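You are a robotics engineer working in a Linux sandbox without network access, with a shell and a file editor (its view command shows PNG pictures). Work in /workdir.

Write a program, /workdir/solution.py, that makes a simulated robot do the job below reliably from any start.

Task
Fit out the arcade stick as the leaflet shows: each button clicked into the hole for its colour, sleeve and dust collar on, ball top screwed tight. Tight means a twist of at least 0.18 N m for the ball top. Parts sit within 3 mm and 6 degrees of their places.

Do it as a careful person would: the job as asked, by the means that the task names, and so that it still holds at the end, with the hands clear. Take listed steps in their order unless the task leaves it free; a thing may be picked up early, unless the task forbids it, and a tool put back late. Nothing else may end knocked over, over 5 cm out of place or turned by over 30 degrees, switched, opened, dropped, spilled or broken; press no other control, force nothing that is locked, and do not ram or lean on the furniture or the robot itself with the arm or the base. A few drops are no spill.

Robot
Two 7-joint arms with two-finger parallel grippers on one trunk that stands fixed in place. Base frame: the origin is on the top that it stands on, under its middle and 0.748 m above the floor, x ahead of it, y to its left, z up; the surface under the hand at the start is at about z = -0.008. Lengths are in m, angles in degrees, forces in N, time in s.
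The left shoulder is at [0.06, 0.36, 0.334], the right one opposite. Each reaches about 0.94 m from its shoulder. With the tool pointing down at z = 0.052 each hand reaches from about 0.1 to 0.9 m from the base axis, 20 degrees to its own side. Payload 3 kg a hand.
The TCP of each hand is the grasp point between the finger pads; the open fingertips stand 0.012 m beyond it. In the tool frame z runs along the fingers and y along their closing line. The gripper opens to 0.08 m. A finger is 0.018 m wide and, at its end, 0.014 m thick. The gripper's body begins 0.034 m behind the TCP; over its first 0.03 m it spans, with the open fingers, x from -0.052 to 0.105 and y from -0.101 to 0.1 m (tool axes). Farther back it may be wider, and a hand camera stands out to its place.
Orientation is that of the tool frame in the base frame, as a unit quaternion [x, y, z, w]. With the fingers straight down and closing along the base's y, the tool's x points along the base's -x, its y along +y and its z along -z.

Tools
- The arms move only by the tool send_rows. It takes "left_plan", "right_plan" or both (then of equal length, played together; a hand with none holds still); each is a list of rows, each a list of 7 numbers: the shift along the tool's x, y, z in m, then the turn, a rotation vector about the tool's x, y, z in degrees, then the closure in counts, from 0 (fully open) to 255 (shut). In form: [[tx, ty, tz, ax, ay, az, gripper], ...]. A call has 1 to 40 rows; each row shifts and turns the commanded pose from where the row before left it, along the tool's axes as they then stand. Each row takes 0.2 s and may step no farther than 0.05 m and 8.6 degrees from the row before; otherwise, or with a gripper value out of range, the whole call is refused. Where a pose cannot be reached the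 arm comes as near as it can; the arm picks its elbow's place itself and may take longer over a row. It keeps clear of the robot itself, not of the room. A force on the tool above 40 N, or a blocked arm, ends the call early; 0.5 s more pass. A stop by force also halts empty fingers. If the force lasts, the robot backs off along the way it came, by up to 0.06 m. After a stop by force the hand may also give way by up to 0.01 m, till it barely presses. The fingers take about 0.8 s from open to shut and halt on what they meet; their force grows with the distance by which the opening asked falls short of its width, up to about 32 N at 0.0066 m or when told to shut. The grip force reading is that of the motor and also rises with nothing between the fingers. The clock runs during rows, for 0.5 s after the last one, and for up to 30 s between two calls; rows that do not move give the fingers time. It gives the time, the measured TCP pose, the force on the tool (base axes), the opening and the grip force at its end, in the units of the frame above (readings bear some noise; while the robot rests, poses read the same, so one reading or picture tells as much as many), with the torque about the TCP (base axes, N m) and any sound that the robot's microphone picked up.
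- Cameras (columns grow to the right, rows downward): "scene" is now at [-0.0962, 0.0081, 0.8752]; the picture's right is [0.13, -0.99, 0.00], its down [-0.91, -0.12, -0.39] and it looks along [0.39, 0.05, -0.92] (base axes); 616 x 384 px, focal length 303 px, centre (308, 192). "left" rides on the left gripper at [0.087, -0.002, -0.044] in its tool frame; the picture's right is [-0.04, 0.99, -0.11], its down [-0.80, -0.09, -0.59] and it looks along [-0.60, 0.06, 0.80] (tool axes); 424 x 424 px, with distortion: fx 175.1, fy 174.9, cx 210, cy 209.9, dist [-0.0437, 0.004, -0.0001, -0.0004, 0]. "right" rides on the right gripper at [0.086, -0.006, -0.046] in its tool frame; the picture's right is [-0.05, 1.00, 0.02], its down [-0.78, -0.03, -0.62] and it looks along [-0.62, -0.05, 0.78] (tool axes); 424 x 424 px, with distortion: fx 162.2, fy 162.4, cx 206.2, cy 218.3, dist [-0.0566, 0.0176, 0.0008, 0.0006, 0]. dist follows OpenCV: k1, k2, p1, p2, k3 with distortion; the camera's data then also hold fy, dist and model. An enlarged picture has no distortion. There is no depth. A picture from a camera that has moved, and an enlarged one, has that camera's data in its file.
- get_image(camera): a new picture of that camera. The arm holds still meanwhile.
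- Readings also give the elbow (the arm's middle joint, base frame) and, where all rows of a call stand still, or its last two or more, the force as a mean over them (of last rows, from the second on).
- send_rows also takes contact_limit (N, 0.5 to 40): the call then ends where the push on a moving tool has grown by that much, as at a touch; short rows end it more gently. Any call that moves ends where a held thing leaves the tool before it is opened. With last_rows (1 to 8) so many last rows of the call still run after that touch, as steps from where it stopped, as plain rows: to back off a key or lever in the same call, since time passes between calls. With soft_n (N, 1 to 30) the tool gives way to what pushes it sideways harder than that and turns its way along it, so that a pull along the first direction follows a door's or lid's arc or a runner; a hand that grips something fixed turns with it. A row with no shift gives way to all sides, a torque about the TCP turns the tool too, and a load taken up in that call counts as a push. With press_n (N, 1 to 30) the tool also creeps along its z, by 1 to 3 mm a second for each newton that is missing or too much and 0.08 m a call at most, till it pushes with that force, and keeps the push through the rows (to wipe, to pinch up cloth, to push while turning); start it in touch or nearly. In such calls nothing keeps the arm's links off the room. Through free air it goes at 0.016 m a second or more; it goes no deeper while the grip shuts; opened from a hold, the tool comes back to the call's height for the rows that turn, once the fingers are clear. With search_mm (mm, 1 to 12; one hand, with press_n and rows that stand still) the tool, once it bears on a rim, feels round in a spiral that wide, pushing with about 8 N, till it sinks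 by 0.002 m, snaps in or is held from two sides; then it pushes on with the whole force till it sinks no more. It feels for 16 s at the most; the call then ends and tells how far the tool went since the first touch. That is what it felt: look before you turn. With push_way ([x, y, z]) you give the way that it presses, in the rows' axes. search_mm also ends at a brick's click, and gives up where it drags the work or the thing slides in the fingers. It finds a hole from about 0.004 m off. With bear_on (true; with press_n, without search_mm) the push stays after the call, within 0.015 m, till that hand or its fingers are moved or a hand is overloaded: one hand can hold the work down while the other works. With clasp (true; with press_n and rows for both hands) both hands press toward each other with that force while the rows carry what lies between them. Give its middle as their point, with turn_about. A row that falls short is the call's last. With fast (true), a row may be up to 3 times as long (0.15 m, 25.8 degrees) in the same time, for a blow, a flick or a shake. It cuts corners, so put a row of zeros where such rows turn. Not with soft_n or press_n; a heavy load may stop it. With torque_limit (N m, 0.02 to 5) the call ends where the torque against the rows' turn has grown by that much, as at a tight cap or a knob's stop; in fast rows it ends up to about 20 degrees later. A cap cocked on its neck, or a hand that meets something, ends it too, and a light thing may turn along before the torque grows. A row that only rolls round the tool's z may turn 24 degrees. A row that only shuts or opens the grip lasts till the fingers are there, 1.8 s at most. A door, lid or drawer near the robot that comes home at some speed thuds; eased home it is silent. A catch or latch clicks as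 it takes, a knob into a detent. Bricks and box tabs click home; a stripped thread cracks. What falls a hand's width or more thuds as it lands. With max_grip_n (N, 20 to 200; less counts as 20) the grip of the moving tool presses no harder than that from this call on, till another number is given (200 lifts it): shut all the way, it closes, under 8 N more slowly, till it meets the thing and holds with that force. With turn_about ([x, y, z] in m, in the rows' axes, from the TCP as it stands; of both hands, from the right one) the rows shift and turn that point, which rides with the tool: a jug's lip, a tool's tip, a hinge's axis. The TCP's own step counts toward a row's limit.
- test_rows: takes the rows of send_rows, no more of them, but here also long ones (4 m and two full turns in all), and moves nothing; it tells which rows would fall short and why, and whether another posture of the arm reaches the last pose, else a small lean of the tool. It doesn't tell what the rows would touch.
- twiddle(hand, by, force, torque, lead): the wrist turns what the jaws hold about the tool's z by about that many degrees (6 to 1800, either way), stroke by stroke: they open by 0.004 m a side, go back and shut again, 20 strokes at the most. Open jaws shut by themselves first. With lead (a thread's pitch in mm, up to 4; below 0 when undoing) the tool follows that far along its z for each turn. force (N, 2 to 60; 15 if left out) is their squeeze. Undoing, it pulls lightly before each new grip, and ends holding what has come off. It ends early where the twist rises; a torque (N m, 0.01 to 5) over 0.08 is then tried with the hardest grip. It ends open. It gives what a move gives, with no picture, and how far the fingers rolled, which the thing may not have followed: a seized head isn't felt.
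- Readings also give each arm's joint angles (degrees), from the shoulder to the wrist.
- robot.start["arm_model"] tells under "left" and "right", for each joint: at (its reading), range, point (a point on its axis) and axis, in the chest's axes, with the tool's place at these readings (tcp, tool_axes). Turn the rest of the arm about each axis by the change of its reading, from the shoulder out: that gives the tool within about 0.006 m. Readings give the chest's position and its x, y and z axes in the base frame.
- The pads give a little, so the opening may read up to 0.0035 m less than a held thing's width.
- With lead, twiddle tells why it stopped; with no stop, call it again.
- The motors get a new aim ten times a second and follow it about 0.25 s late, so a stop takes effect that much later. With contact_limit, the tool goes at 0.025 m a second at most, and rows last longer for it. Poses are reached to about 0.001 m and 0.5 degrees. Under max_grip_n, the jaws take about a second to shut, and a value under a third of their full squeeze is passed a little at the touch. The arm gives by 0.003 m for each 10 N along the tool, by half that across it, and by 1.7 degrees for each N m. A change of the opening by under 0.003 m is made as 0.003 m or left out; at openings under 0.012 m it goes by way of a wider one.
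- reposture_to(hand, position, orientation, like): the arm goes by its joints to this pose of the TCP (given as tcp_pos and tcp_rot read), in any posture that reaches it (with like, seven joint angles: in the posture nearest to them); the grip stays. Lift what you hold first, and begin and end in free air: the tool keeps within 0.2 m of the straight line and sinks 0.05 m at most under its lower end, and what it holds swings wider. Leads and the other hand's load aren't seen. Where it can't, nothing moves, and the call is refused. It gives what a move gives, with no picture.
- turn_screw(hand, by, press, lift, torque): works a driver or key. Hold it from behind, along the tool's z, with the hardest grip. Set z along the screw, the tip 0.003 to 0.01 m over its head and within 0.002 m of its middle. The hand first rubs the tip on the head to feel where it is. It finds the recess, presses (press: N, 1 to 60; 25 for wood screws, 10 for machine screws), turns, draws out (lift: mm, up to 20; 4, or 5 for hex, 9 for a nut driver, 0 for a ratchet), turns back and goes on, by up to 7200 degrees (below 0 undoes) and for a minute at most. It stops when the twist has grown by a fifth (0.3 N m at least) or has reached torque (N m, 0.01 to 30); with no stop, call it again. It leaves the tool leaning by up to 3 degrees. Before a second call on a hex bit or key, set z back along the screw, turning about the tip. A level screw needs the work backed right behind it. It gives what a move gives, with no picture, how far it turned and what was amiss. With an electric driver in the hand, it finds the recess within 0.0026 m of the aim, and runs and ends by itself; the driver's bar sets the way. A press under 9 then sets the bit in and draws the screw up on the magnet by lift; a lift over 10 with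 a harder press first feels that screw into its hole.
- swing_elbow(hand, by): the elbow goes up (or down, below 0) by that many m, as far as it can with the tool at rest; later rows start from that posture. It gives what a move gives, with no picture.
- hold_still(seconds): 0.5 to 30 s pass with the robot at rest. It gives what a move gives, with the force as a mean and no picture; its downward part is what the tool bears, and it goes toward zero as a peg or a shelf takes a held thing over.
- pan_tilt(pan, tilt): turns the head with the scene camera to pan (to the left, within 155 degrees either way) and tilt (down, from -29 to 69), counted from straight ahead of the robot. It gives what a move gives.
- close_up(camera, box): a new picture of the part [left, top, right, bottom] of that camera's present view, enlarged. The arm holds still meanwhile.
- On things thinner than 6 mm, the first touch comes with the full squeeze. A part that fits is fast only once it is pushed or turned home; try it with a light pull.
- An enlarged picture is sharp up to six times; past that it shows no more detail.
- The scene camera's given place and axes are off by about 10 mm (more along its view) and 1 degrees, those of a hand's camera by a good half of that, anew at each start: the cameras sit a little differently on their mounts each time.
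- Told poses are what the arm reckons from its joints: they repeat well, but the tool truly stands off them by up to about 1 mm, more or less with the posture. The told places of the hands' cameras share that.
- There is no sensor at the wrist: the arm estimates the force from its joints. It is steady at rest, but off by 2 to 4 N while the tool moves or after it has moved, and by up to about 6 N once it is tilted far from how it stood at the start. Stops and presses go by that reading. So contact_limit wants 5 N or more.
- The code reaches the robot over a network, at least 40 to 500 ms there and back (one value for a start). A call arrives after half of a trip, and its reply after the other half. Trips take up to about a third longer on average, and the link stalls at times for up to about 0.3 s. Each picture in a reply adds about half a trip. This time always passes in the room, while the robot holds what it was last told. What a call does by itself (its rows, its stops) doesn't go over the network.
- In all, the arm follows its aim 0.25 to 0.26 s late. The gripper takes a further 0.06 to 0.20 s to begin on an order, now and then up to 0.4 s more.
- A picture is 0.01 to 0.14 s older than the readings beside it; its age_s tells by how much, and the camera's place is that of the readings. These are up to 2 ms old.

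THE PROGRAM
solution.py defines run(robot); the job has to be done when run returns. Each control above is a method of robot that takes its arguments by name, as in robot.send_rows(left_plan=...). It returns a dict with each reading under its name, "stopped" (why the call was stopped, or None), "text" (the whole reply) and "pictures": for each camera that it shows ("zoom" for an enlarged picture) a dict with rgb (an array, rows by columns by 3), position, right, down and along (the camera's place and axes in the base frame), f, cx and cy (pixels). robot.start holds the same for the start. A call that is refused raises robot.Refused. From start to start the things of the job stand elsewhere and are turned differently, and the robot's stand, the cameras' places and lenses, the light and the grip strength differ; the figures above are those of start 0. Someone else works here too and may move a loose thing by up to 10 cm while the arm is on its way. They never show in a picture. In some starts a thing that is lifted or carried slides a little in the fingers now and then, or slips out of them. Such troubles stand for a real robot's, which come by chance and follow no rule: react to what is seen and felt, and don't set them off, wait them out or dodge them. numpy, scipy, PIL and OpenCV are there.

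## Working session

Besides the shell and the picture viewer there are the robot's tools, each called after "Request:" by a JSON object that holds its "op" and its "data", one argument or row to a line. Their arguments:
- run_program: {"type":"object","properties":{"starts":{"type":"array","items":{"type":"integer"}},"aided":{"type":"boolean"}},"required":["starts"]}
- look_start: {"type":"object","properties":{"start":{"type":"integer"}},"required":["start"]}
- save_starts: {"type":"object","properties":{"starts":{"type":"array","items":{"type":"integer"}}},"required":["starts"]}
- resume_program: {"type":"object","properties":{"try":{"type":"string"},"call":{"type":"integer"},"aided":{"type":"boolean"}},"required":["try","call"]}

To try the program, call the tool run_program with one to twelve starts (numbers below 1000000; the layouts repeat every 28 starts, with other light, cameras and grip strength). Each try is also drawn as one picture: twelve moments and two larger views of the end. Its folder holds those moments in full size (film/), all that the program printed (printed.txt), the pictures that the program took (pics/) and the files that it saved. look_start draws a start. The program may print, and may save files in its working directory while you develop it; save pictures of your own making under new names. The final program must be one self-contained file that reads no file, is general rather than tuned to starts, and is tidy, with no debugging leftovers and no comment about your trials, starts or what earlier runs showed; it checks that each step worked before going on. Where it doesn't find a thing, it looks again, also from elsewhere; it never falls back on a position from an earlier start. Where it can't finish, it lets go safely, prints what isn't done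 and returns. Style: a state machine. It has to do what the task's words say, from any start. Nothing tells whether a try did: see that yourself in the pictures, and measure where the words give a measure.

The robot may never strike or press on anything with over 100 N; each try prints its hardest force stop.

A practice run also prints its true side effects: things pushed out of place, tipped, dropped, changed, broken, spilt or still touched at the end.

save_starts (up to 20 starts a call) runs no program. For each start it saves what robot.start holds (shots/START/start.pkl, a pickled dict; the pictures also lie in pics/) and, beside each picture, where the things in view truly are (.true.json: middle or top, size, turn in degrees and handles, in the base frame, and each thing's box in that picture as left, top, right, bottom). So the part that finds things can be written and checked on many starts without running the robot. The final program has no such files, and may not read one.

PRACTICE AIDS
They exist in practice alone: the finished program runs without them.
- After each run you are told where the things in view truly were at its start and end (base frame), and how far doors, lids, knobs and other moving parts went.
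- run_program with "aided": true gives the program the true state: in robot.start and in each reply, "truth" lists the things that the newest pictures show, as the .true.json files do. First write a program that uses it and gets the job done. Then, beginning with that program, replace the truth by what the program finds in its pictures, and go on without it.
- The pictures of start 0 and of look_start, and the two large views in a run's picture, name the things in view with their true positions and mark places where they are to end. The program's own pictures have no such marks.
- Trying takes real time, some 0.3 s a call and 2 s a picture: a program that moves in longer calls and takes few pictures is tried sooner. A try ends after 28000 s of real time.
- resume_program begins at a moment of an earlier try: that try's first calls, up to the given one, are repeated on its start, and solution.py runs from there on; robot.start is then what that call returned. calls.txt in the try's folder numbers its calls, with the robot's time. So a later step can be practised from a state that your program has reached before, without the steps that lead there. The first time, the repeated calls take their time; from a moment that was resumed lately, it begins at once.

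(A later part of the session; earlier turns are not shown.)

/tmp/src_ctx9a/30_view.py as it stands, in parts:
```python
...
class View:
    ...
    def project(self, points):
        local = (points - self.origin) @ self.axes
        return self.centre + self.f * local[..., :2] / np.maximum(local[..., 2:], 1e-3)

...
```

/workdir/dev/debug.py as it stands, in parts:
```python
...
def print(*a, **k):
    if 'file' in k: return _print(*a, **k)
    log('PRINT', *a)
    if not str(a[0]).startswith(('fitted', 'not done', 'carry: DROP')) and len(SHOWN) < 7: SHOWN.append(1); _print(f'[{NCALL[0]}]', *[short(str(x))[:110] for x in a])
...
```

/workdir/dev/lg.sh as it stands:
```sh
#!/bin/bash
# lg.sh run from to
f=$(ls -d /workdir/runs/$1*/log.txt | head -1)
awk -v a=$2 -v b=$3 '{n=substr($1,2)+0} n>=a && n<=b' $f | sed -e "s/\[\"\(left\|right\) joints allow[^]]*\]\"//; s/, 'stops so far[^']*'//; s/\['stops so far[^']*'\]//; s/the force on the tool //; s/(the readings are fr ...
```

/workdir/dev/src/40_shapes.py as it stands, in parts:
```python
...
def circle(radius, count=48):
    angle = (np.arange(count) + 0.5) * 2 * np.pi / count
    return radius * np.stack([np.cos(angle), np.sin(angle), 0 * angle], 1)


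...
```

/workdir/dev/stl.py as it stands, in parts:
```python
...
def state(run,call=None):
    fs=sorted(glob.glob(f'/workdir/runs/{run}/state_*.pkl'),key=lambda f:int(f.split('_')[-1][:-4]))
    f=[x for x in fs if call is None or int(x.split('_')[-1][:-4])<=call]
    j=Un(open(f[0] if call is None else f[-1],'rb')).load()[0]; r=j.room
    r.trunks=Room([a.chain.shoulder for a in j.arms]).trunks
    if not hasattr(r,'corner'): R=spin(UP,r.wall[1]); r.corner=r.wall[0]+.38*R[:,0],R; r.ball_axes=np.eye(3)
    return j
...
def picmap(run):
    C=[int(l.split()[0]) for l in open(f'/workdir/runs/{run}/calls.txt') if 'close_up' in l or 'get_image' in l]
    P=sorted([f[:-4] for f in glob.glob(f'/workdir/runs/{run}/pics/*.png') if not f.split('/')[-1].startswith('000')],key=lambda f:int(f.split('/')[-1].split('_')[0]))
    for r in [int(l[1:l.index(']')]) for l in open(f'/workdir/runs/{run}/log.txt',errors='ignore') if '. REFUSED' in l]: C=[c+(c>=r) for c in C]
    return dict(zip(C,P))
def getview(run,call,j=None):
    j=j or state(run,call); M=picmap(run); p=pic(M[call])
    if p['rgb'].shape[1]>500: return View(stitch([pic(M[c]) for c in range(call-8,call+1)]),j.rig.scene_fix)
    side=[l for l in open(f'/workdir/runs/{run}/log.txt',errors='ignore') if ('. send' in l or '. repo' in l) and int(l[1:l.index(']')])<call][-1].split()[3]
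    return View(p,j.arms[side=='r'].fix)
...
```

```bash
cd /workdir/dev && ./lg.sh 046_start5600 410 436 150 | grep -v "send" | cut -c1-120; echo; ./lg.sh 046_start5600 700 716 150 | grep -v "send" | cut -c1-120; cat src/55_find.py | sed -n 120,252p
```

```text
[410] fit best_of sleeve [310.3 -41.7 5.2] tilt 0.0 s 0.37 moved [1.2 4.1 0. ]
[410] fit best_of sleeve [310.1 -42. 5.2] tilt 0.0 s 0.36 moved [-0.2 -0.3 0. ]
[410] fit best_of sleeve [315.3 -45.8 -1.1] tilt 90.0 s 0.51 moved [ 3.3 0.3 -0. ]
[410] fit best_of sleeve [315.6 -47.8 -1.1] tilt 90.0 s 0.52 moved [ 3.7 -1.7 -0. ]
[410] fit best_of sleeve [315.8 -49. -1.1] tilt 90.0 s 0.49 moved [ 3.8 -2.9 0. ]
[410] fit best_of sleeve [306.9 -47.7 -1.1] tilt 90.0 s 0.40 moved [-5.1 -1.7 -0. ]
[410] fit best_of sleeve [307.6 -41.3 -1.1] tilt 90.0 s 0.36 moved [-4.4 4.8 -0. ]
[410] fit best_of sleeve [319.3 -40.5 -1.1] tilt 90.0 s 0.51 moved [ 7.3 5.6 -0. ]
[410] fit best_of sleeve [315.2 -44.6 -1.1] tilt 90.0 s 0.41 moved [3.3 1.4 0. ]
[410] fit best_of sleeve [315.5 -44.5 -1.1] tilt 90.0 s 0.49 moved [ 3.5 1.5 -0. ]
[410] fit best_of sleeve [315.7 -48.1 -1.1] tilt 90.0 s 0.42 moved [ 3.7 -2.1 -0. ]
[410] fit best_of sleeve [315.6 -48.5 -1.1] tilt 90.0 s 0.40 moved [ 3.6 -2.4 -0. ]
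[410] fit best_of sleeve [307.7 -45.7 -1.1] tilt 90.0 s 0.45 moved [-4.3 0.4 -0. ]
[410] fit best_of sleeve [308.6 -39.5 -1.1] tilt 90.0 s 0.34 moved [-3.3 6.6 -0. ]
[410] fit best_of sleeve [310.4 -53.5 -1.1] tilt 90.0 s 0.51 moved [-1.6 -7.5 -0. ]
[410] fit best_of sleeve [315.7 -43.3 -1.1] tilt 90.0 s 0.40 moved [3.7 2.7 0. ]
[410] fit best_of sleeve [315.6 -44.3 -1.1] tilt 90.0 s 0.49 moved [ 3.7 1.8 -0. ]
[410] fit best_of sleeve [318.9 -41.2 -1.1] tilt 90.0 s 0.51 moved [-0.4 -0.6 -0. ]
[410] fit best_of sleeve [311.5 -53.5 -1.1] tilt 90.0 s 0.55 moved [ 1.2 -0. 0. ]
[410] fit best_of sleeve [316. -48.9 -1.1] tilt 90.0 s 0.49 moved [ 0.4 -1. -0. ]
[410] fit best_of sleeve [327.3 -46.6 5.2] tilt 0.0 s 0.37 moved [ 1.3 -0.2 0. ]
[410] fit best_of sleeve [327.7 -46.6 5.2] tilt 0.0 s 0.36 moved [ 0.4 -0. 0. ]
[410] fit best_of sleeve [324.9 -46. -1.1] tilt 90.0 s 0.59 moved [-4.1 0.8 -0. ]
[410] fit best_of sleeve [325.4 -46.1 -1.1] tilt 90.0 s 0.59 moved [-3.6 0.7 -0. ]
[410] fit best_of sleeve [326.1 -55.7 -1.1] tilt 90.0 s 0.43 moved [-2.9 -8.9 0. ]
[410] fit best_of sleeve [330.6 -53.5 -1.1] tilt 90.0 s 0.47 moved [ 1.6 -6.8 0. ]
[410] fit best_of sleeve [331.8 -40.7 -1.1] tilt 90.0 s 0.38 moved [2.8 6.1 0. ]
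[410] fit best_of sleeve [320.4 -50.5 -1.1] tilt 90.0 s 0.51 moved [-8.6 -3.7 -0. ]
[410] fit best_of sleeve [324.9 -47.4 -1.1] tilt 90.0 s 0.56 moved [-4.1 -0.6 -0. ]
[410] fit best_of sleeve [324.8 -46.6 -1.1] tilt 90.0 s 0.58 moved [-4.2 0.2 -0. ]
[410] fit best_of sleeve [325.1 -46. -1.1] tilt 90.0 s 0.56 moved [-3.9 0.7 -0. ]
[410] fit best_of sleeve [332.2 -51.7 -1.1] tilt 90.0 s 0.36 moved [ 3.2 -5. 0. ]
[410] fit best_of sleeve [328.7 -54.6 -1.1] tilt 90.0 s 0.36 moved [-0.3 -7.8 0. ]
[410] fit best_of sleeve [330.9 -52.9 -1.1] tilt 90.0 s 0.40 moved [ 1.9 -6.1 0. ]
[410] fit best_of sleeve [330.2 -38.7 -1.1] tilt 90.0 s 0.40 moved [1.3 8.1 0. ]
[410] fit best_of sleeve [332.2 -42.7 -1.1] tilt 90.0 s 0.34 moved [3.2 4.1 0. ]
[410] fit best_of sleeve [325.1 -46.6 -1.1] tilt 90.0 s 0.56 moved [-3.9 0.1 -0. ]
[410] fit best_of sleeve [324.9 -46.6 -1.1] tilt 90.0 s 0.63 moved [ 0.1 0. -0. ]
[410] fit best_of sleeve [324.9 -46.2 -1.1] tilt 90.0 s 0.62 moved [ 0. -0.2 -0. ]
[410] fit best_of sleeve [325.2 -46. -1.1] tilt 89.9 s 0.55 moved [-0.2 0.1 -0. ]
[410] fit best_of sleeve [185.2 321.3 5.2] tilt 0.0 s 0.00 moved [0. 0. 0.]
[410] fit best_of sleeve [185.2 321.3 5.2] tilt 0.0 s 0.00 moved [0. 0. 0.]
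[410] fit best_of sleeve [196.1 323.4 -1.1] tilt 90.0 s 0.00 moved [ 8.9 -0.2 0. ]
[410] fit best_of sleeve [196. 324. -1.1] tilt 90.0 s 0.00 moved [8.7 0.3 0. ]
[410] fit best_of sleeve [194.8 323.3 -1.1] tilt 90.0 s 0.00 moved [ 7.5 -0.4 0. ]
[410] fit best_of sleeve [187.2 323.7 -1.1] tilt 90.0 s 0.00 moved [0. 0. 0.]
[410] fit best_of sleeve [187.2 323.7 -1.1] tilt 90.0 s 0.00 moved [0. 0. 0.]
[410] fit best_of sleeve [195.9 322.3 -1.1] tilt 90.0 s 0.00 moved [ 8.7 -1.4 0. ]
[410] fit best_of sleeve [192.4 331.1 -1.1] tilt 90.0 s 0.35 moved [5.2 7.4 0. ]
[410] fit best_of sleeve [196.5 326.3 -1.1] tilt 90.0 s 0.00 moved [9.3 2.6 0. ]
[410] fit best_of sleeve [195.9 324.5 -1.1] tilt 90.0 s 0.00 moved [8.7 0.8 0. ]
[410] fit best_of sleeve [195.8 322.6 -1.1] tilt 90.0 s 0.00 moved [ 8.6 -1. 0. ]
[410] fit best_of sleeve [187.2 323.7 -1.1] tilt 90.0 s 0.00 moved [0. 0. 0.]
[410] fit best_of sleeve [187.2 323.7 -1.1] tilt 90.0 s 0.00 moved [0. 0. 0.]
[410] fit best_of sleeve [192.5 319.3 -1.1] tilt 90.0 s 0.00 moved [ 5.2 -4.4 0. ]
[410] fit best_of sleeve [197.1 325.3 -1.1] tilt 90.0 s 0.00 moved [9.9 1.6 0. ]
[410] fit best_of sleeve [196.9 326.1 -1.1] tilt 90.0 s 0.00 moved [9.7 2.5 0. ]
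[410] fit best_of sleeve [197.1 325.3 -1.1] tilt 90.0 s 0.00 moved [0. 0. 0.]
[410] fit best_of sleeve [196.9 326.1 -1.1] tilt 90.0 s 0.00 moved [0. 0. 0.]
[410] fit best_of sleeve [190.6 329.6 -1.1] tilt 90.0 s 0.35 moved [-1.9 -1.5 -0. ]
[410] fit best_of sleeve [ 205.2 -214.2 5.2] tilt 0.0 s 0.32 moved [ 6.9 -0.4 0. ]
[410] fit best_of sleeve [ 205.1 -215.3 5.2] tilt 0.0 s 0.25 moved [-0.1 -1.1 0. ]
[410] fit best_of sleeve [ 192.4 -209.5 -1.1] tilt 90.0 s 0.45 moved [-8.1 5.8 -0. ]
[410] fit best_of sleeve [ 193. -222.2 -1.1] tilt 90.0 s 0.19 moved [-7.4 -6.9 0. ]
[410] fit best_of sleeve [ 209.3 -217.3 -1.1] tilt 90.0 s 0.26 moved [ 8.9 -2. 0. ]
[410] fit best_of sleeve [ 196.9 -208. -1.1] tilt 90.0 s 0.51 moved [-3.5 7.3 -0. ]
[410] fit best_of sleeve [ 197.8 -217. -1.1] tilt 90.0 s 0.53 moved [-2.7 -1.7 0. ]
[410] fit best_of sleeve [ 208. -211. -1.1] tilt 90.0 s 0.30 moved [7.6 4.3 0. ]
[410] fit best_of sleeve [ 211.8 -222.4 -1.1] tilt 90.0 s 0.37 moved [11.4 -7.1 0. ]
[410] fit best_of sleeve [ 191.9 -206.9 -1.1] tilt 90.0 s 0.26 moved [-8.5 8.4 -0. ]
[410] fit best_of sleeve [ 192.9 -226.4 -1.1] tilt 90.0 s 0.23 moved [ -7.5 -11.1 -0. ]
[410] fit best_of sleeve [ 206.8 -220. -1.1] tilt 90.0 s 0.26 moved [ 6.4 -4.7 0. ]
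[410] fit best_of sleeve [ 203.3 -204.9 -1.1] tilt 90.0 s 0.32 moved [ 2.9 10.4 -0. ]
[410] fit best_of sleeve [ 195.6 -220.9 -1.1] tilt 90.0 s 0.47 moved [-4.8 -5.6 -0. ]
[410] fit best_of sleeve [ 198.9 -216.7 -1.1] tilt 90.0 s 0.38 moved [-1.5 -1.5 0. ]
[410] fit best_of sleeve [ 203.6 -215.9 -1.1] tilt 90.0 s 0.37 moved [ 3.2 -0.6 0. ]
[410] fit best_of sleeve [ 210.9 -217.4 -1.1] tilt 90.0 s 0.36 moved [10.5 -2.1 0. ]
[410] fit best_of sleeve [ 195.6 -220.9 -1.1] tilt 90.0 s 0.45 moved [-0. -0. -0.]
[410] fit best_of sleeve [ 196.8 -208. -1.1] tilt 90.0 s 0.51 moved [-0.1 -0.1 -0. ]
[410] fit best_of sleeve [ 197.7 -216.8 -1.1] tilt 90.0 s 0.51 moved [-0. 0.1 -0. ]
[410] fit best_of sleeve [ 282.1 -209.7 5.2] tilt 0.0 s 0.33 moved [2.7 0.1 0. ]
[410] fit best_of sleeve [ 282.1 -209.9 5.2] tilt 0.0 s 0.32 moved [-0. -0.2 0. ]
[410] fit best_of sleeve [ 290.2 -206.8 -1.1] tilt 90.0 s 0.37 moved [8.1 4.5 0. ]
[410] fit best_of sleeve [ 288.1 -203.7 -1.1] tilt 90.0 s 0.34 moved [6. 7.5 0. ]
[410] fit best_of sleeve [ 297.6 -210.7 -1.1] tilt 90.0 s 0.32 moved [15.5 0.6 0. ]
[410] fit best_of sleeve [ 285. -208.6 -1.1] tilt 90.0 s 0.30 moved [2.9 2.7 0. ]
[410] fit best_of sleeve [ 282. -212.4 -1.1] tilt 90.0 s 0.53 moved [-0.1 -1.2 -0. ]
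[410] fit best_of sleeve [ 283.4 -211.3 -1.1] tilt 90.0 s 0.45 moved [ 1.3 -0.1 0. ]
[410] fit best_of sleeve [ 289.7 -210.8 -1.1] tilt 90.0 s 0.34 moved [7.6 0.5 0. ]
[410] fit best_of sleeve [ 296.6 -205.2 -1.1] tilt 90.0 s 0.40 moved [14.5 6.1 0. ]
[410] fit best_of sleeve [ 289.1 -207. -1.1] tilt 90.0 s 0.48 moved [7. 4.2 0. ]
[410] fit best_of sleeve [ 289.2 -207.1 -1.1] tilt 90.0 s 0.32 moved [7.1 4.1 0. ]
[410] fit best_of sleeve [ 284. -205.6 -1.1] tilt 90.0 s 0.34 moved [ 1.9 5.7 -0. ]
[410] fit best_of sleeve [ 281.9 -212.4 -1.1] tilt 90.0 s 0.55 moved [-0.2 -1.2 -0. ]
[410] fit best_of sleeve [ 284.6 -212.3 -1.1] tilt 90.0 s 0.49 moved [ 2.5 -1. 0. ]
[410] fit best_of sleeve [ 288.9 -209.3 -1.1] tilt 90.0 s 0.41 moved [6.8 1.9 0. ]
[410] fit best_of sleeve [ 291.1 -208.8 -1.1] tilt 90.0 s 0.33 moved [9. 2.5 0. ]
[410] fit best_of sleeve [ 285.6 -214.8 -1.1] tilt 90.0 s 0.49 moved [ 1. -2.5 0. ]
[410] fit best_of sleeve [ 282.1 -212.4 -1.1] tilt 90.0 s 0.53 moved [ 0.1 0. -0. ]
[410] fit best_of sleeve [ 282.1 -212.4 -1.1] tilt 90.0 s 0.53 moved [ 0.2 0. -0. ]
[410] fit best_of sleeve [310.3 -41.7 5.1] tilt 0.0 s 0.38 moved [-6.4 3.9 -0. ]
[410] fit best_of sleeve [310.1 -42. 5.1] tilt 0.0 s 0.36 moved [-0.2 -0.3 0. ]
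[410] fit best_of sleeve [315.4 -46.6 -1.1] tilt 90.0 s 0.56 moved [-4.3 -0.7 -0. ]
[410] fit best_of sleeve [316.7 -50. -1.1] tilt 90.0 s 0.51 moved [-3. -4.1 -0. ]
[410] fit best_of sleeve [321.6 -41.7 -1.1] tilt 90.0 s 0.45 moved [2. 4.2 0. ]
[410] fit best_of sleeve [317.3 -50.6 -1.1] tilt 90.0 s 0.49 moved [-2.4 -4.8 -0. ]
[410] fit best_of sleeve [316.8 -41.1 -1.1] tilt 90.0 s 0.47 moved [-2.8 4.8 0. ]
[410] fit best_of sleeve [320.4 -50.5 -1.1] tilt 90.0 s 0.47 moved [ 0.7 -4.6 0. ]
[410] fit best_of sleeve [317.6 -41.3 -1.1] tilt 90.0 s 0.52 moved [-2. 4.6 -0. ]
[410] fit best_of sleeve [315.7 -44.1 -1.1] tilt 90.0 s 0.55 moved [-4. 1.8 -0. ]
[410] fit best_of sleeve [315.9 -48.7 -1.1] tilt 90.0 s 0.56 moved [-3.7 -2.8 -0. ]
[410] fit best_of sleeve [321.9 -42. -1.1] tilt 90.0 s 0.45 moved [2.3 3.9 0. ]
[410] fit best_of sleeve [320.6 -41.1 -1.1] tilt 90.0 s 0.53 moved [1. 4.8 0. ]
[410] fit best_of sleeve [308.2 -48.1 -1.2] tilt 90.0 s 0.38 moved [-11.4 -2.2 -0. ]
[410] fit best_of sleeve [320.2 -50.6 -1.1] tilt 90.0 s 0.45 moved [ 0.5 -4.8 0. ]
[410] fit best_of sleeve [321.5 -49.9 -1.1] tilt 90.0 s 0.47 moved [ 1.8 -4. 0. ]
[410] fit best_of sleeve [316.5 -42.5 -1.1] tilt 90.0 s 0.53 moved [-3.2 3.4 -0. ]
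[410] fit best_of sleeve [315.8 -43.8 -1.1] tilt 90.0 s 0.55 moved [ 0.1 0.2 -0. ]
[410] fit best_of sleeve [315.3 -46.5 -1.2] tilt 90.0 s 0.56 moved [-0. 0.1 -0. ]
[410] fit best_of sleeve [316. -48.8 -1.2] tilt 90.0 s 0.56 moved [ 0.1 -0.1 -0. ]
[410] fit best_of sleeve [398. -28.8 5.1] tilt 0.0 s 0.44 moved [-9.6 5.7 -0. ]
[410] fit best_of sleeve [401.2 -28.7 5.1] tilt 0.0 s 0.42 moved [3.2 0.1 0. ]
[410] fit best_of sleeve [417.6 -27.7 -1.1] tilt 90.0 s 0.37 moved [6.4 7. 0. ]
[410] fit best_of sleeve [417.8 -27.1 -1.1] tilt 90.0 s 0.34 moved [6.6 7.6 0. ]
[410] fit best_of sleeve [406.4 -33.2 -1.1] tilt 90.0 s 0.28 moved [-4.8 1.5 -0. ]
[410] fit best_of sleeve [405.6 -33.9 -1.1] tilt 90.0 s 0.47 moved [-5.7 0.8 -0. ]
[410] fit best_of sleeve [416.7 -35. -1.1] tilt 90.0 s 0.68 moved [ 5.5 -0.2 0. ]
[410] fit best_of sleeve [418.4 -35.1 -1.1] tilt 90.0 s 0.49 moved [ 7.2 -0.4 0. ]
[410] fit best_of sleeve [421.4 -40.4 -1.1] tilt 90.0 s 0.47 moved [10.1 -5.7 0. ]
[410] fit best_of sleeve [419.8 -29.6 -1.1] tilt 90.0 s 0.37 moved [8.6 5.1 0. ]
[410] fit best_of sleeve [417.7 -24.4 -1.1] tilt 90.0 s 0.37 moved [ 6.5 10.3 0. ]
[410] fit best_of sleeve [422.3 -28.8 -1.1] tilt 90.0 s 0.55 moved [11.1 6. 0. ]
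[410] fit best_of sleeve [415.2 -34.2 -1.1] tilt 90.0 s 0.57 moved [4. 0.5 0. ]
[410] fit best_of sleeve [417.8 -35.8 -1.1] tilt 90.0 s 0.60 moved [ 6.5 -1.1 0. ]
[410] fit best_of sleeve [416.8 -34.7 -1.1] tilt 90.0 s 0.72 moved [ 5.6 -0. 0. ]
[410] fit best_of sleeve [422.2 -40.1 -1.1] tilt 90.0 s 0.59 moved [11. -5.4 0. ]
[410] fit best_of sleeve [420.8 -41.5 -1.1] tilt 90.0 s 0.47 moved [ 9.5 -6.8 0. ]
[410] fit best_of sleeve [417.8 -35.9 -1.1] tilt 90.0 s 0.61 moved [-0. -0.1 0. ]
[410] fit best_of sleeve [416.9 -34.6 -1.1] tilt 90.0 s 0.64 moved [0.2 0.3 0. ]
[410] fit best_of sleeve [416.8 -34.7 -1.1] tilt 90.0 s 0.70 moved [ 0. -0. -0.]
[410] fit best_of sleeve [220.9 140.5 57.6] tilt 0.0 s 0.36 moved [-9.2 -6.4 -0. ]
[410] fit best_of sleeve [221.2 140.1 57.6] tilt 0.0 s 0.36 moved [ 0.2 -0.5 0. ]
[410] fit best_of sleeve [242.8 149.9 51.3] tilt 90.0 s 0.37 moved [10.2 1.8 0. ]
[410] fit best_of sleeve [244.4 155.3 51.3] tilt 90.0 s 0.45 moved [11.8 7.2 0. ]
[410] fit best_of sleeve [240.9 152. 51.3] tilt 90.0 s 0.45 moved [8.4 4. 0. ]
[410] fit best_of sleeve [235.6 151.5 51.3] tilt 90.0 s 0.38 moved [3. 3.4 0. ]
[410] fit best_of sleeve [234.8 149.5 51.3] tilt 90.0 s 0.45 moved [ 2.2 1.4 -0. ]
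[410] fit best_of sleeve [238.2 142.3 51.3] tilt 90.0 s 0.43 moved [ 5.6 -5.8 0. ]
[410] fit best_of sleeve [238.3 145.3 51.3] tilt 90.0 s 0.43 moved [ 5.7 -2.8 0. ]
[410] fit best_of sleeve [243.4 145.4 51.3] tilt 90.0 s 0.47 moved [10.8 -2.7 0. ]
[410] fit best_of sleeve [242.8 150.7 51.3] tilt 90.0 s 0.41 moved [10.2 2.7 0. ]
[410] fit best_of sleeve [241.7 152.4 51.3] tilt 90.0 s 0.38 moved [9.1 4.4 0. ]
[410] fit best_of sleeve [240.4 151.5 51.3] tilt 90.0 s 0.45 moved [7.8 3.4 0. ]
[410] fit best_of sleeve [240.8 149.7 51.3] tilt 90.0 s 0.32 moved [8.2 1.7 0. ]
[410] fit best_of sleeve [231.3 143. 51.3] tilt 90.0 s 0.40 moved [-1.3 -5. -0. ]
[410] fit best_of sleeve [237.4 143.3 51.3] tilt 90.0 s 0.57 moved [ 4.8 -4.7 0. ]
[410] fit best_of sleeve [245.3 145.7 51.3] tilt 90.0 s 0.47 moved [12.7 -2.3 0. ]
[410] fit best_of sleeve [245.9 138.8 51.3] tilt 90.0 s 0.42 moved [ 2.5 -6.6 -0. ]
[410] fit best_of sleeve [245.3 144. 51.3] tilt 90.0 s 0.42 moved [-0. -1.7 -0. ]
[410] fit best_of sleeve [237.9 142.8 51.3] tilt 90.0 s 0.45 moved [ 0.5 -0.6 0. ]
[410] fit best_of sleeve [ -95.2 -253.3 5.1] tilt 0.0 s 0.21 moved [-4.6 6.8 -0. ]
[410] fit best_of sleeve [ -97.4 -253.1 5.1] tilt 0.0 s 0.22 moved [-2.2 0.2 -0. ]
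[410] fit best_of sleeve [ -88.6 -256.2 -1.1] tilt 90.0 s 0.45 moved [ 2. 5.7 -0. ]
[410] fit best_of sleeve [ -94.9 -254. -1.1] tilt 90.0 s 0.17 moved [-4.3 8. -0. ]
[410] fit best_of sleeve [ -93.9 -263.4 -1.1] tilt 90.0 s 0.17 moved [-3.3 -1.4 0. ]
[410] fit best_of sleeve [ -90.5 -262.1 -1.1] tilt 90.0 s 0.19 moved [ 0.1 -0.1 -0. ]
[410] fit best_of sleeve [ -87.1 -258.4 -1.1] tilt 90.0 s 0.23 moved [ 3.5 3.6 -0. ]
[410] fit best_of sleeve [ -85.6 -266.4 -1.1] tilt 90.0 s 0.19 moved [ 5. -4.5 0. ]
[410] fit best_of sleeve [ -86.8 -264.1 -1.1] tilt 90.0 s 0.15 moved [ 3.8 -2.2 0. ]
[410] fit best_of sleeve [ -93.4 -267.5 -1.1] tilt 90.0 s 0.34 moved [-2.8 -5.5 0. ]
[410] fit best_of sleeve [ -93.9 -256.3 -1.1] tilt 90.0 s 0.45 moved [-3.3 5.7 -0. ]
[410] fit best_of sleeve [ -86.7 -260. -1.1] tilt 90.0 s 0.13 moved [ 3.9 2. -0. ]
[410] fit best_of sleeve [ -89.5 -261.2 -1.1] tilt 90.0 s 0.21 moved [1. 0.7 0. ]
[410] fit best_of sleeve [ -91.4 -250.2 -1.1] tilt 90.0 s 0.23 moved [-0.8 11.7 -0. ]
[410] fit best_of sleeve [ -83. -272.7 -1.1] tilt 90.0 s 0.17 moved [ 7.6 -10.7 0. ]
[410] fit best_of sleeve [ -81.5 -265.7 -1.1] tilt 90.0 s 0.13 moved [ 9. -3.8 0. ]
[410] fit best_of sleeve [ -86.9 -262. -1.1] tilt 90.0 s 0.23 moved [ 3.7 -0. -0. ]
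[410] fit best_of sleeve [ -93.4 -267.5 -1.1] tilt 90.0 s 0.32 moved [ 0.1 -0. 0. ]
[410] fit best_of sleeve [ -88.5 -256.2 -1.1] tilt 90.0 s 0.43 moved [ 0.1 0. -0. ]
[410] fit best_of sleeve [ -93.9 -256.3 -1.1] tilt 90.0 s 0.45 moved [ 0. -0. 0.]
[410] fit best_of sleeve [415. -42. 5.2] tilt 0.0 s 0.41 moved [ 1.5 -9.8 0. ]
[410] fit best_of sleeve [414.1 -41.9 5.2] tilt 0.0 s 0.40 moved [-1. 0. 0.]
< truncated lines 183-1341 >
...ve [217.5 69.5 51.3] tilt 90.0 s 0.48 err [141.5 66.5 45.3] truetilt 0 moved [11.5 1.2 0. ]
[709] fit best_of sleeve [215.6 62.9 51.3] tilt 90.0 s 0.21 err [139.6 59.9 45.3] truetilt 0 moved [ 9.6 -5.5 0. ]
[709] fit best_of sleeve [220.8 73.4 51.3] tilt 90.0 s 0.63 err [144.8 70.4 45.3] truetilt 0 moved [14.8 5.1 0. ]
[709] fit best_of sleeve [214.5 74.4 51.3] tilt 90.0 s 0.43 err [138.5 71.4 45.3] truetilt 0 moved [8.5 6. 0. ]
[709] fit best_of sleeve [214. 75.4 51.3] tilt 90.0 s 0.43 err [138. 72.4 45.3] truetilt 0 moved [8. 7. 0.]
[709] fit best_of sleeve [212.1 70.7 51.3] tilt 90.0 s 0.47 err [136.1 67.7 45.3] truetilt 0 moved [6.1 2.4 0. ]
[709] fit best_of sleeve [212.3 66.4 51.3] tilt 90.0 s 0.44 err [136.3 63.4 45.3] truetilt 0 moved [ 6.3 -2. 0. ]
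[709] fit best_of sleeve [216.1 60.6 51.3] tilt 90.0 s 0.41 err [140.1 57.6 45.3] truetilt 0 moved [10. -7.7 0. ]
[709] fit best_of sleeve [219.1 68.4 51.3] tilt 90.0 s 0.51 err [143.1 65.4 45.3] truetilt 0 moved [13.1 0. 0. ]
[709] fit best_of sleeve [221.1 71.5 51.3] tilt 90.0 s 0.38 err [145.1 68.5 45.3] truetilt 0 moved [15.1 3.1 0. ]
[709] fit best_of sleeve [217.2 78.2 51.3] tilt 90.0 s 0.58 err [141.2 75.2 45.3] truetilt 0 moved [11.2 9.8 0. ]
[709] fit best_of sleeve [214.5 74.1 51.3] tilt 90.0 s 0.48 err [138.5 71.1 45.3] truetilt 0 moved [8.5 5.8 0. ]
[709] fit best_of sleeve [205.6 67.4 51.3] tilt 90.0 s 0.26 err [129.6 64.4 45.3] truetilt 0 moved [-0.4 -1. -0. ]
[709] fit best_of sleeve [215. 75.6 51.3] tilt 90.0 s 0.31 err [139. 72.6 45.3] truetilt 0 moved [9. 7.2 0. ]
[709] fit best_of sleeve [215.5 62.8 51.3] tilt 90.0 s 0.43 err [139.5 59.8 45.3] truetilt 0 moved [ 9.5 -5.6 0. ]
[709] fit best_of sleeve [224. 73.8 51.3] tilt 90.0 s 0.47 err [148. 70.8 45.3] truetilt 0 moved [4.9 5.4 0. ]
[709] fit best_of sleeve [218.9 77.8 51.3] tilt 90.0 s 0.53 err [142.9 74.8 45.3] truetilt 0 moved [ 1.7 -0.4 0. ]
[709] fit best_of sleeve [222.3 72.8 51.3] tilt 90.0 s 0.56 err [146.3 69.8 45.3] truetilt 0 moved [ 1.5 -0.7 0. ]
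[709] fit best_of collar [186.2 64.6 -2.5] tilt 0.0 s 0.00 err [-136.8 111.6 -0.5] truetilt 0 moved [0. 0. 0.]
[709] fit best_of collar [186.2 64.6 -2.5] tilt 0.0 s 0.00 err [-136.8 111.6 -0.5] truetilt 0 moved [0. 0. 0.]
[709] fit best_of collar [186.2 64.6 -2.5] tilt 180.0 s 0.00 err [-136.8 111.6 -0.5] truetilt 0 moved [0. 0. 0.]
[709] fit best_of collar [186.2 64.6 -2.5] tilt 180.0 s 0.00 err [-136.8 111.6 -0.5] truetilt 0 moved [0. 0. 0.]
[709] fit best_of collar [158.1 41.5 49.9] tilt 0.0 s 0.33 err [-164.9 88.5 51.9] truetilt 0 moved [-1.8 -4. 0. ]
[709] fit best_of collar [157.4 43. 49.9] tilt 0.0 s 0.33 err [-165.6 90. 51.9] truetilt 0 moved [-0.7 1.5 -0. ]
[709] fit best_of collar [154.4 43.8 49.9] tilt 180.0 s 0.25 err [-168.6 90.8 51.9] truetilt 0 moved [-5.5 -1.7 -0. ]
[709] fit best_of collar [154.4 44.2 49.9] tilt 180.0 s 0.34 err [-168.6 91.2 51.9] truetilt 0 moved [0. 0.3 0. ]
[709] fit best_of collar [174.8 59.1 -2.5] tilt 0.0 s 0.00 err [-148.2 106.1 -0.5] truetilt 0 moved [0. 0. 0.]
[709] fit best_of collar [174.8 59.1 -2.5] tilt 0.0 s 0.00 err [-148.2 106.1 -0.5] truetilt 0 moved [0. 0. 0.]
[709] fit best_of collar [174.8 59.1 -2.5] tilt 180.0 s 0.00 err [-148.2 106.1 -0.5] truetilt 0 moved [0. 0. 0.]
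[709] fit best_of collar [174.8 59.1 -2.5] tilt 180.0 s 0.00 err [-148.2 106.1 -0.5] truetilt 0 moved [0. 0. 0.]
[709] found sleeve [76. 5.4 5.1] tilt 0.0 s 0.71 err [ 0. 2.4 -0.9] truetilt 0
[709] STATE -> choose cpu 3.9
[710] STATE -> approach cpu 0.6
[710] stance Step(kind='sleeve', hole=None) right cost 16.6 pitch 40 yaw -0 [76. 5.4 16.3]
[711] . repo r 0 t 1096.4 [174.9 34.1 108.7] F [-2.1 -0.5 0. ] Mz 0.21 op 0.0799 [ 13 28 60 134 -27 62 -8] 
[712] . repo r 0 t 1098.2 [139.4 -8.7 82.6] F [-1.4 -1. -1. ] Mz 0.2 op 0.0799 [ 32 20 36 140 8 58 10] 
[713] . repo r 0 t 1100.0 [153.2 5.6 99. ] F [-1.3 -1.4 -2.3] Mz 0.0 op 0.0799 [ 52 11 11 146 44 52 27] 
[715] fit best_of sleeve [75. 2.8 5.1] tilt 0.0 s 0.89 err [-1. -0.2 -0.9] truetilt 0 moved [ 5.5 0.1 -0.1]
[715] fit best_of sleeve [75. 2.8 5. ] tilt 0.0 s 0.99 err [-1. -0.2 -1. ] truetilt 0 moved [ 0. 0. -0.1]
[715] fit best_of sleeve [58.4 1.4 5.1] tilt 0.0 s 0.49 err [-17.6 -1.6 -0.9] truetilt 0 moved [-2.1 2.5 -0. ]
[715] fit best_of sleeve [58.1 1.5 5.2] tilt 0.0 s 0.75 err [-17.9 -1.5 -0.8] truetilt 0 moved [-0.3 0. 0. ]
[715] fit best_of sleeve [63.9 2.1 -1.1] tilt 90.0 s 0.53 err [-12.1 -0.9 -7.1] truetilt 0 moved [5.1 3.3 0. ]
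[715] fit best_of sleeve [51.6 -0.3 -1.1] tilt 90.0 s 0.36 err [-24.4 -3.3 -7.1] truetilt 0 moved [-7.2 0.9 0. ]
[715] fit best_of sleeve [59.7 0.4 -1.1] tilt 90.0 s 0.30 err [-16.3 -2.6 -7.1] truetilt 0 moved [ 0.8 1.6 -0. ]
[715] fit best_of sleeve [64.6 -9.7 -1.1] tilt 90.0 s 0.40 err [-11.4 -12.7 -7.1] truetilt 0 moved [ 5.8 -8.5 -0. ]
[715] fit best_of sleeve [55.5 5.4 -1.1] tilt 90.0 s 0.39 err [-20.5 2.4 -7.1] truetilt 0 moved [-3.4 6.6 0. ]
[715] fit best_of sleeve [52.6 2.5 -1.1] tilt 90.0 s 0.45 err [-23.4 -0.5 -7.1] truetilt 0 moved [-6.2 3.7 0. ]
[715] fit best_of sleeve [60.6 -2.3 -1.1] tilt 90.0 s 0.38 err [-15.4 -5.3 -7.1] truetilt 0 moved [ 1.8 -1.2 0. ]
[715] fit best_of sleeve [64.2 0. -1.1] tilt 90.0 s 0.51 err [-11.8 -3. -7.1] truetilt 0 moved [5.3 1.2 0. ]
[715] fit best_of sleeve [64.2 0. -1.2] tilt 90.0 s 0.53 err [-11.8 -3. -7.2] truetilt 0 moved [ 5.4 1.2 -0. ]
[715] fit best_of sleeve [59.3 1. -1.1] tilt 90.0 s 0.40 err [-16.7 -2. -7.1] truetilt 0 moved [0.5 2.2 0. ]
[715] fit best_of sleeve [61.3 -6.9 -1.1] tilt 90.0 s 0.36 err [-14.7 -9.9 -7.1] truetilt 0 moved [ 2.5 -5.7 0. ]
[715] fit best_of sleeve [55.6 -4.8 -1.1] tilt 90.0 s 0.41 err [-20.4 -7.8 -7.1] truetilt 0 moved [-3.3 -3.6 0. ]
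[715] fit best_of sleeve [56.7 5.3 -1.1] tilt 90.0 s 0.55 err [-19.3 2.3 -7.1] truetilt 0 moved [-2.1 6.5 0. ]
[715] fit best_of sleeve [55.7 -1.1 -1.1] tilt 90.0 s 0.32 err [-20.3 -4.1 -7.1] truetilt 0 moved [-3.1 0.1 0. ]
[715] fit best_of sleeve [62.4 -0.8 -1.1] tilt 90.0 s 0.38 err [-13.6 -3.8 -7.1] truetilt 0 moved [3.6 0.4 0. ]
[715] fit best_of sleeve [64.2 2.2 -1.1] tilt 90.0 s 0.70 err [-11.8 -0.8 -7.1] truetilt 0 moved [0.3 0.1 0.1]
[715] fit best_of sleeve [64.5 0.2 -1.1] tilt 90.0 s 0.68 err [-11.5 -2.8 -7.1] truetilt 0 moved [0.3 0.2 0. ]
[715] fit best_of sleeve [56.8 5.3 -1.1] tilt 89.9 s 0.53 err [-19.2 2.3 -7.1] truetilt 0 moved [ 0.1 -0. 0. ]
[715] fit best_of sleeve [75. 2.8 5.1] tilt 0.0 s 0.90 err [-1. -0.2 -0.9] truetilt 0 moved [-1. -2.6 -0.1]
[715] fit best_of sleeve [75. 2.8 5. ] tilt 0.0 s 0.99 err [-1. -0.2 -1. ] truetilt 0 moved [-0. 0. -0.1]
[715] fit best_of collar [57.5 -0.5 -2.5] tilt 0.0 s 0.40 err [-265.5 46.5 -0.5] truetilt 0 moved [-0.4 -0.3 0. ]
[715] fit best_of collar [57.5 -0.5 -2.4] tilt 0.0 s 0.48 err [-265.5 46.5 -0.4] truetilt 0 moved [-0.1 0. 0. ]
[715] fit best_of collar [64.7 -1.8 -2.5] tilt 180.0 s 0.29 err [-258.3 45.2 -0.5] truetilt 0 moved [ 6.8 -1.6 -0. ]
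[715] fit best_of collar [64.8 -1.6 -2.6] tilt 180.0 s 0.38 err [-258.2 45.4 -0.6] truetilt 0 moved [ 0. 0.2 -0. ]
[715] found sleeve [75. 2.8 5. ] tilt 0.0 s 0.99 err [-1. -0.2 -1. ] truetilt 0
[716] STATE -> grasp cpu 0.3
        if np.abs(best.fun).max() < 0.0025:
            return [looks_at(top.view, middle + circle(0.002))[0] for middle in middles], card(best.x)
    return None


def find_left_edge(top, card):
    """A point and the heading of the top's left edge, the line beyond the leaflet where it turns darker."""
    foot, axes, width = card
    corner = foot + axes[:, 1] * width / 2
    shade = np.log(cv2.blur(top.rgb, (9, 3)) + 4)
    step = shade[:-4] - shade[4:]
    sharp = np.clip(step.mean(-1) - cv2.blur(step.mean(-1), (1, 15)), -0.04, 0.04) * top.seen[4:]
    x, offsets = np.linspace(-0.02, 0.7, 120), np.arange(0.44, 0.84, 0.002)
    lines = []
    for slope in np.arange(-0.2, 0.2, 0.008):
        y = offsets[:, None] + slope * (x - 0.35)
        votes = sample(sharp, top.pixels(np.stack([np.broadcast_to(x, y.shape), y], -1))).mean(1)
        votes[offsets + slope * (corner[0] - 0.35) < corner[1]] = -1
        lines.append((votes.max(), offsets[votes.argmax()], slope))
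    _, offset, slope = max(lines)
    return np.array([0.35, offset, top.level]), np.arctan(slope)


def find_corner(top, card):
    """The far left corner of the top and the axes of its edges."""
    (foot, axes, width), (left, heading) = card, find_left_edge(top, card)
    square, start = spin(UP, heading), foot - axes[:, 1] * width / 2
    ahead, aside = np.arange(0.1, 0.36, 0.002), np.arange(0.06, 0.3, 0.01)
    strip = start + ahead[:, None, None] * square[:, 0] - aside[:, None] * square[:, 1]
    shade = np.median(np.log(sample(top.view.smooth, top.view.project(strip)).mean(-1) + 4), axis=1)
    darker = np.flatnonzero(shade[:-6] - shade[6:] > 0.25)
    far = start + square[:, 0] * (ahead[darker[0] + 6] if len(darker) else 0.16)
    return left + square[:, 0] * dot(far - left, square[:, 0]), square


def find_other_mat(top):
    """Outline (points in the base's x, y) of the green mat that another job lies on, or None."""
    rgb = cv2.blur(top.rgb, (5, 5))
    rgb /= np.percentile(rgb[top.seen][::50], 85, axis=0)
    green = (rgb @ (-1.15, 1, 0) > 0) & (rgb @ (-0.2, 1.2, -1) > 0) & top.seen
    green = cv2.morphologyEx(green.astype(np.uint8), cv2.MORPH_OPEN, np.ones((5, 5), np.uint8))
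    patches = cv2.findContours(green, cv2.RETR_EXTERNAL, cv2.CHAIN_APPROX_SIMPLE)[0]
    patches = [patch for patch in patches if cv2.contourArea(patch) > 5000]
    return top.points(cv2.convexHull(np.concatenate(patches))[:, 0])[:, :2] if patches else None


def resting(kind, scale, view, pixel, level, tilt=0.0, heading=0.0):
    """A part that rests on a level and shows at a pixel."""
    part = Part(kind, scale, np.zeros(3), spin(UP, np.radians(heading)) @ spin([0, 1, 0], np.radians(tilt)))
    part.position = view.on_level(pixel, level + part.depth())
    return part


def recognise(kind, scale, view, pixel, level, hiders, uneven=False):
    """The way of resting on a level that explains the patch at a pixel best; on uneven ground, at any tilt."""
    def best_of(tilts, slack, doubt):
        rough = [fit(view, resting(kind, scale, view, pixel, level, tilt, heading), slack, (0.01, 0.003), hiders)
                 for tilt in tilts for heading in range(0, 360, 24 if tilt % 180 else 360)]
        parts = [fit(view, part, slack, (0.003, 0.002, 0.002, 0.001), hiders) for part in sorted(rough, key=score)[-3:]]
        for part in parts:
            part.score -= doubt + 0.5 * (part.look not in looks_at(view, part.position + circle(0.7 * part.radius)))
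        return parts

    found = []
    for way in [([0], (0.01, 0.01, 0.0004, 0, 0, 0), 0),
                (KINDS[kind][0].rests, (0.01, 0.01, 0.0005, 0.5, 0.5, 30), 0.05 + 0.05 * (KINDS[kind][1] == "dark")),
                (range(25, 160, 26) if uneven else [], (0.01, 0.01, 0.003, 15, 15, 30), 0.1)]:
        found += best_of(*way)
        if max(map(score, found)) > 0.85:
            break
    return max(found, key=score)


def find_parts(view, room, area=WORK_AREA, hiders=(), expected=None):
    """Loose parts on the top and on the case, the surest first."""
    case, plate = room.case, room.case.position[2]
    top, parts = Map(view, room.table + 0.012, area), []
    for kind in [kind for kind, count in room.wanted.items() if count]:
        shape, look = KINDS[kind]
        middles = list(top.blobs(look, int(1100 * shape.radius), int(2400 * shape.radius) + 22))
        if shape is COLLAR:
            middles += [middle for middle in top.arcs(1000 * case.scale * shape.radius)
                        if all(norm(middle - other) > 0.008 for other in middles)]
        for middle in middles + ([expected.position] if expected and expected.kind == kind else []):
            pixel = view.project(middle)
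            on_plate = view.on_level(pixel, plate + (0.004 if shape is BUTTON else 0))
            gaps = norm(case.place([*HOLES, SHAFT]) - on_plate)
            ways = []
            if not case.covers(on_plate, -0.012) and room.in_sight(view.origin, middle + 0.01 * UP):
                ways.append((room.table, [*hiders, case.block() if look == "dark" else case.rim()]))
            taken = gaps if look == "dark" else gaps[[*case.fitted, -1]]
            if case.covers(view.on_level(pixel, plate + shape.height / 2)) and taken.min() > 0.008:
                ways.append((plate, hiders, shape is BUTTON))
            if shape is BUTTON and gaps[:-1].min() < 0.015 and gaps.argmin() not in case.fitted:
                ways.append((plate - case.scale * BUTTON_BODY + UNCLICKED, hiders))
            parts += [recognise(kind, case.scale, view, pixel, *way) for way in ways]
    for part in parts:
        part.score -= 0.3 * room.foreign(part.position)
        part.score -= 0.2 * (not room.in_sight(view.origin, part.position + 0.3 * part.depth() * UP, [room.case_solid()]))
        if part.shape is BALL:
            part.axes = room.ball_axes
    return surest([part for part in parts if part.score > 0.58], room.wanted)


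def signs_of_bore(view, ball, hiders):
    """The darkest spot on a ball top and the deepest dent in its outline, each as (clearness, way from its centre)."""
    sight = axes_along(view.origin - ball.position)
    ball = fit(view, Part(ball.kind, ball.scale, ball.position, sight), (0.005, 0.005, 0.005, 0, 0, 0),
               (0.008, 0.002, 0.001, 0.001), hiders)
    if ball.score < 0.55:
        return []
    centre, count = ball.foot + ball.scale * BALL_CENTRE * ball.axis, np.arange(4000)
    frames = sight @ spin(UP, 2.4 * count) @ spin([0, 1, 0], np.arccos(1 - 0.8 * count / len(count)))
    bore, flat = (likeness(sample(view.smooth, view.project(centre + ring @ frames.swapaxes(1, 2))), "dark")
                  for ring in ball.scale * (np.array([circle(0.0024, 16), circle(0.0045, 16)]) + BALL_CENTRE * UP))
    darkness = np.percentile(bore - flat, 35, axis=1)
    outward = circle(1, 72) @ sight.T
    rim = centre + ball.radius * outward
    millimetre = view.project(rim + 0.001 * outward) - view.project(rim)
    strength, offsets = edge_peaks(view, rim, unit(millimetre), "purple", np.array([-3, 1]) * norm(millimetre).max())
    dents = -offsets[np.arange(len(rim)), strength.argmax(1)] / norm(millimetre) * strength.any(1)
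    dents = np.sort([np.roll(dents, shift) for shift in range(-3, 4)], axis=0)[1] - np.median(dents)
    return [(darkness.max() / 0.35, frames[darkness.argmax(), :, 2]), (dents.max() / 0.7, outward[dents.argmax()])]


def surest(parts, wanted, trust=score):
    """The best of the parts that don't overlap, no more of each kind than there are."""
    kept = []
    for part in sorted(parts, key=trust, reverse=True):
        apart = all(norm((part.position - other.position)[:2]) > 0.85 * (part.radius + other.radius) for other in kept)
        if apart and sum(other.kind == part.kind for other in kept) < wanted[part.kind]:
            kept.append(part)
    return kept
```

```bash
cd /workdir/dev && ./lg.sh 046_start5600 410 476 150 | grep "found sleeve" | cut -c1-100 | head -8; echo; ./lg.sh 046_start5600 690 709 150 | grep "found sleeve" | cut -c1-100 | head; cat > t_x.py <<'E'
from stl import *
run='046_start5600'
M=picmap(run); C=[c for c in M if 410<c<=436]+[709]; print(C)
ims=[]
for c in C:
    j=state(run,c); v=getview(run,c,j); im=(255*(v.picture['rgb']/255.)**.6).astype(np.uint8).copy()
    u=v.project(np.array([.076,.003,.006])); cv2.circle(im,tuple(int(x) for x in u),30,(255,255,0),1); cv2.putText(im,str(c),(3,14),0,.5,(255,255,0)); ims.append(cv2.resize(im,(330,330)))
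while len(ims)%4: ims.append(0*ims[0])
cv2.imwrite('t.png',np.vstack([np.hstack(ims[i:i+4]) for i in range(0,len(ims),4)])[...,::-1])
E
python3 t_x.py; grep -n "^SURE" src/*.py
```

```text
[410] found sleeve [465.6 277.4 -1.1] tilt 90.0 s 0.60 

[702] found sleeve [153.7 388.1 -1.1] tilt 90.0 s 0.60 
[709] found sleeve [76. 5.4 5.1] tilt 0.0 s 0.71 err [ 0. 2.4 -0.9] truetilt 0
[416, 419, 422, 425, 429, 436, 709]
src/55_find.py:4:SURE = 0.7
```

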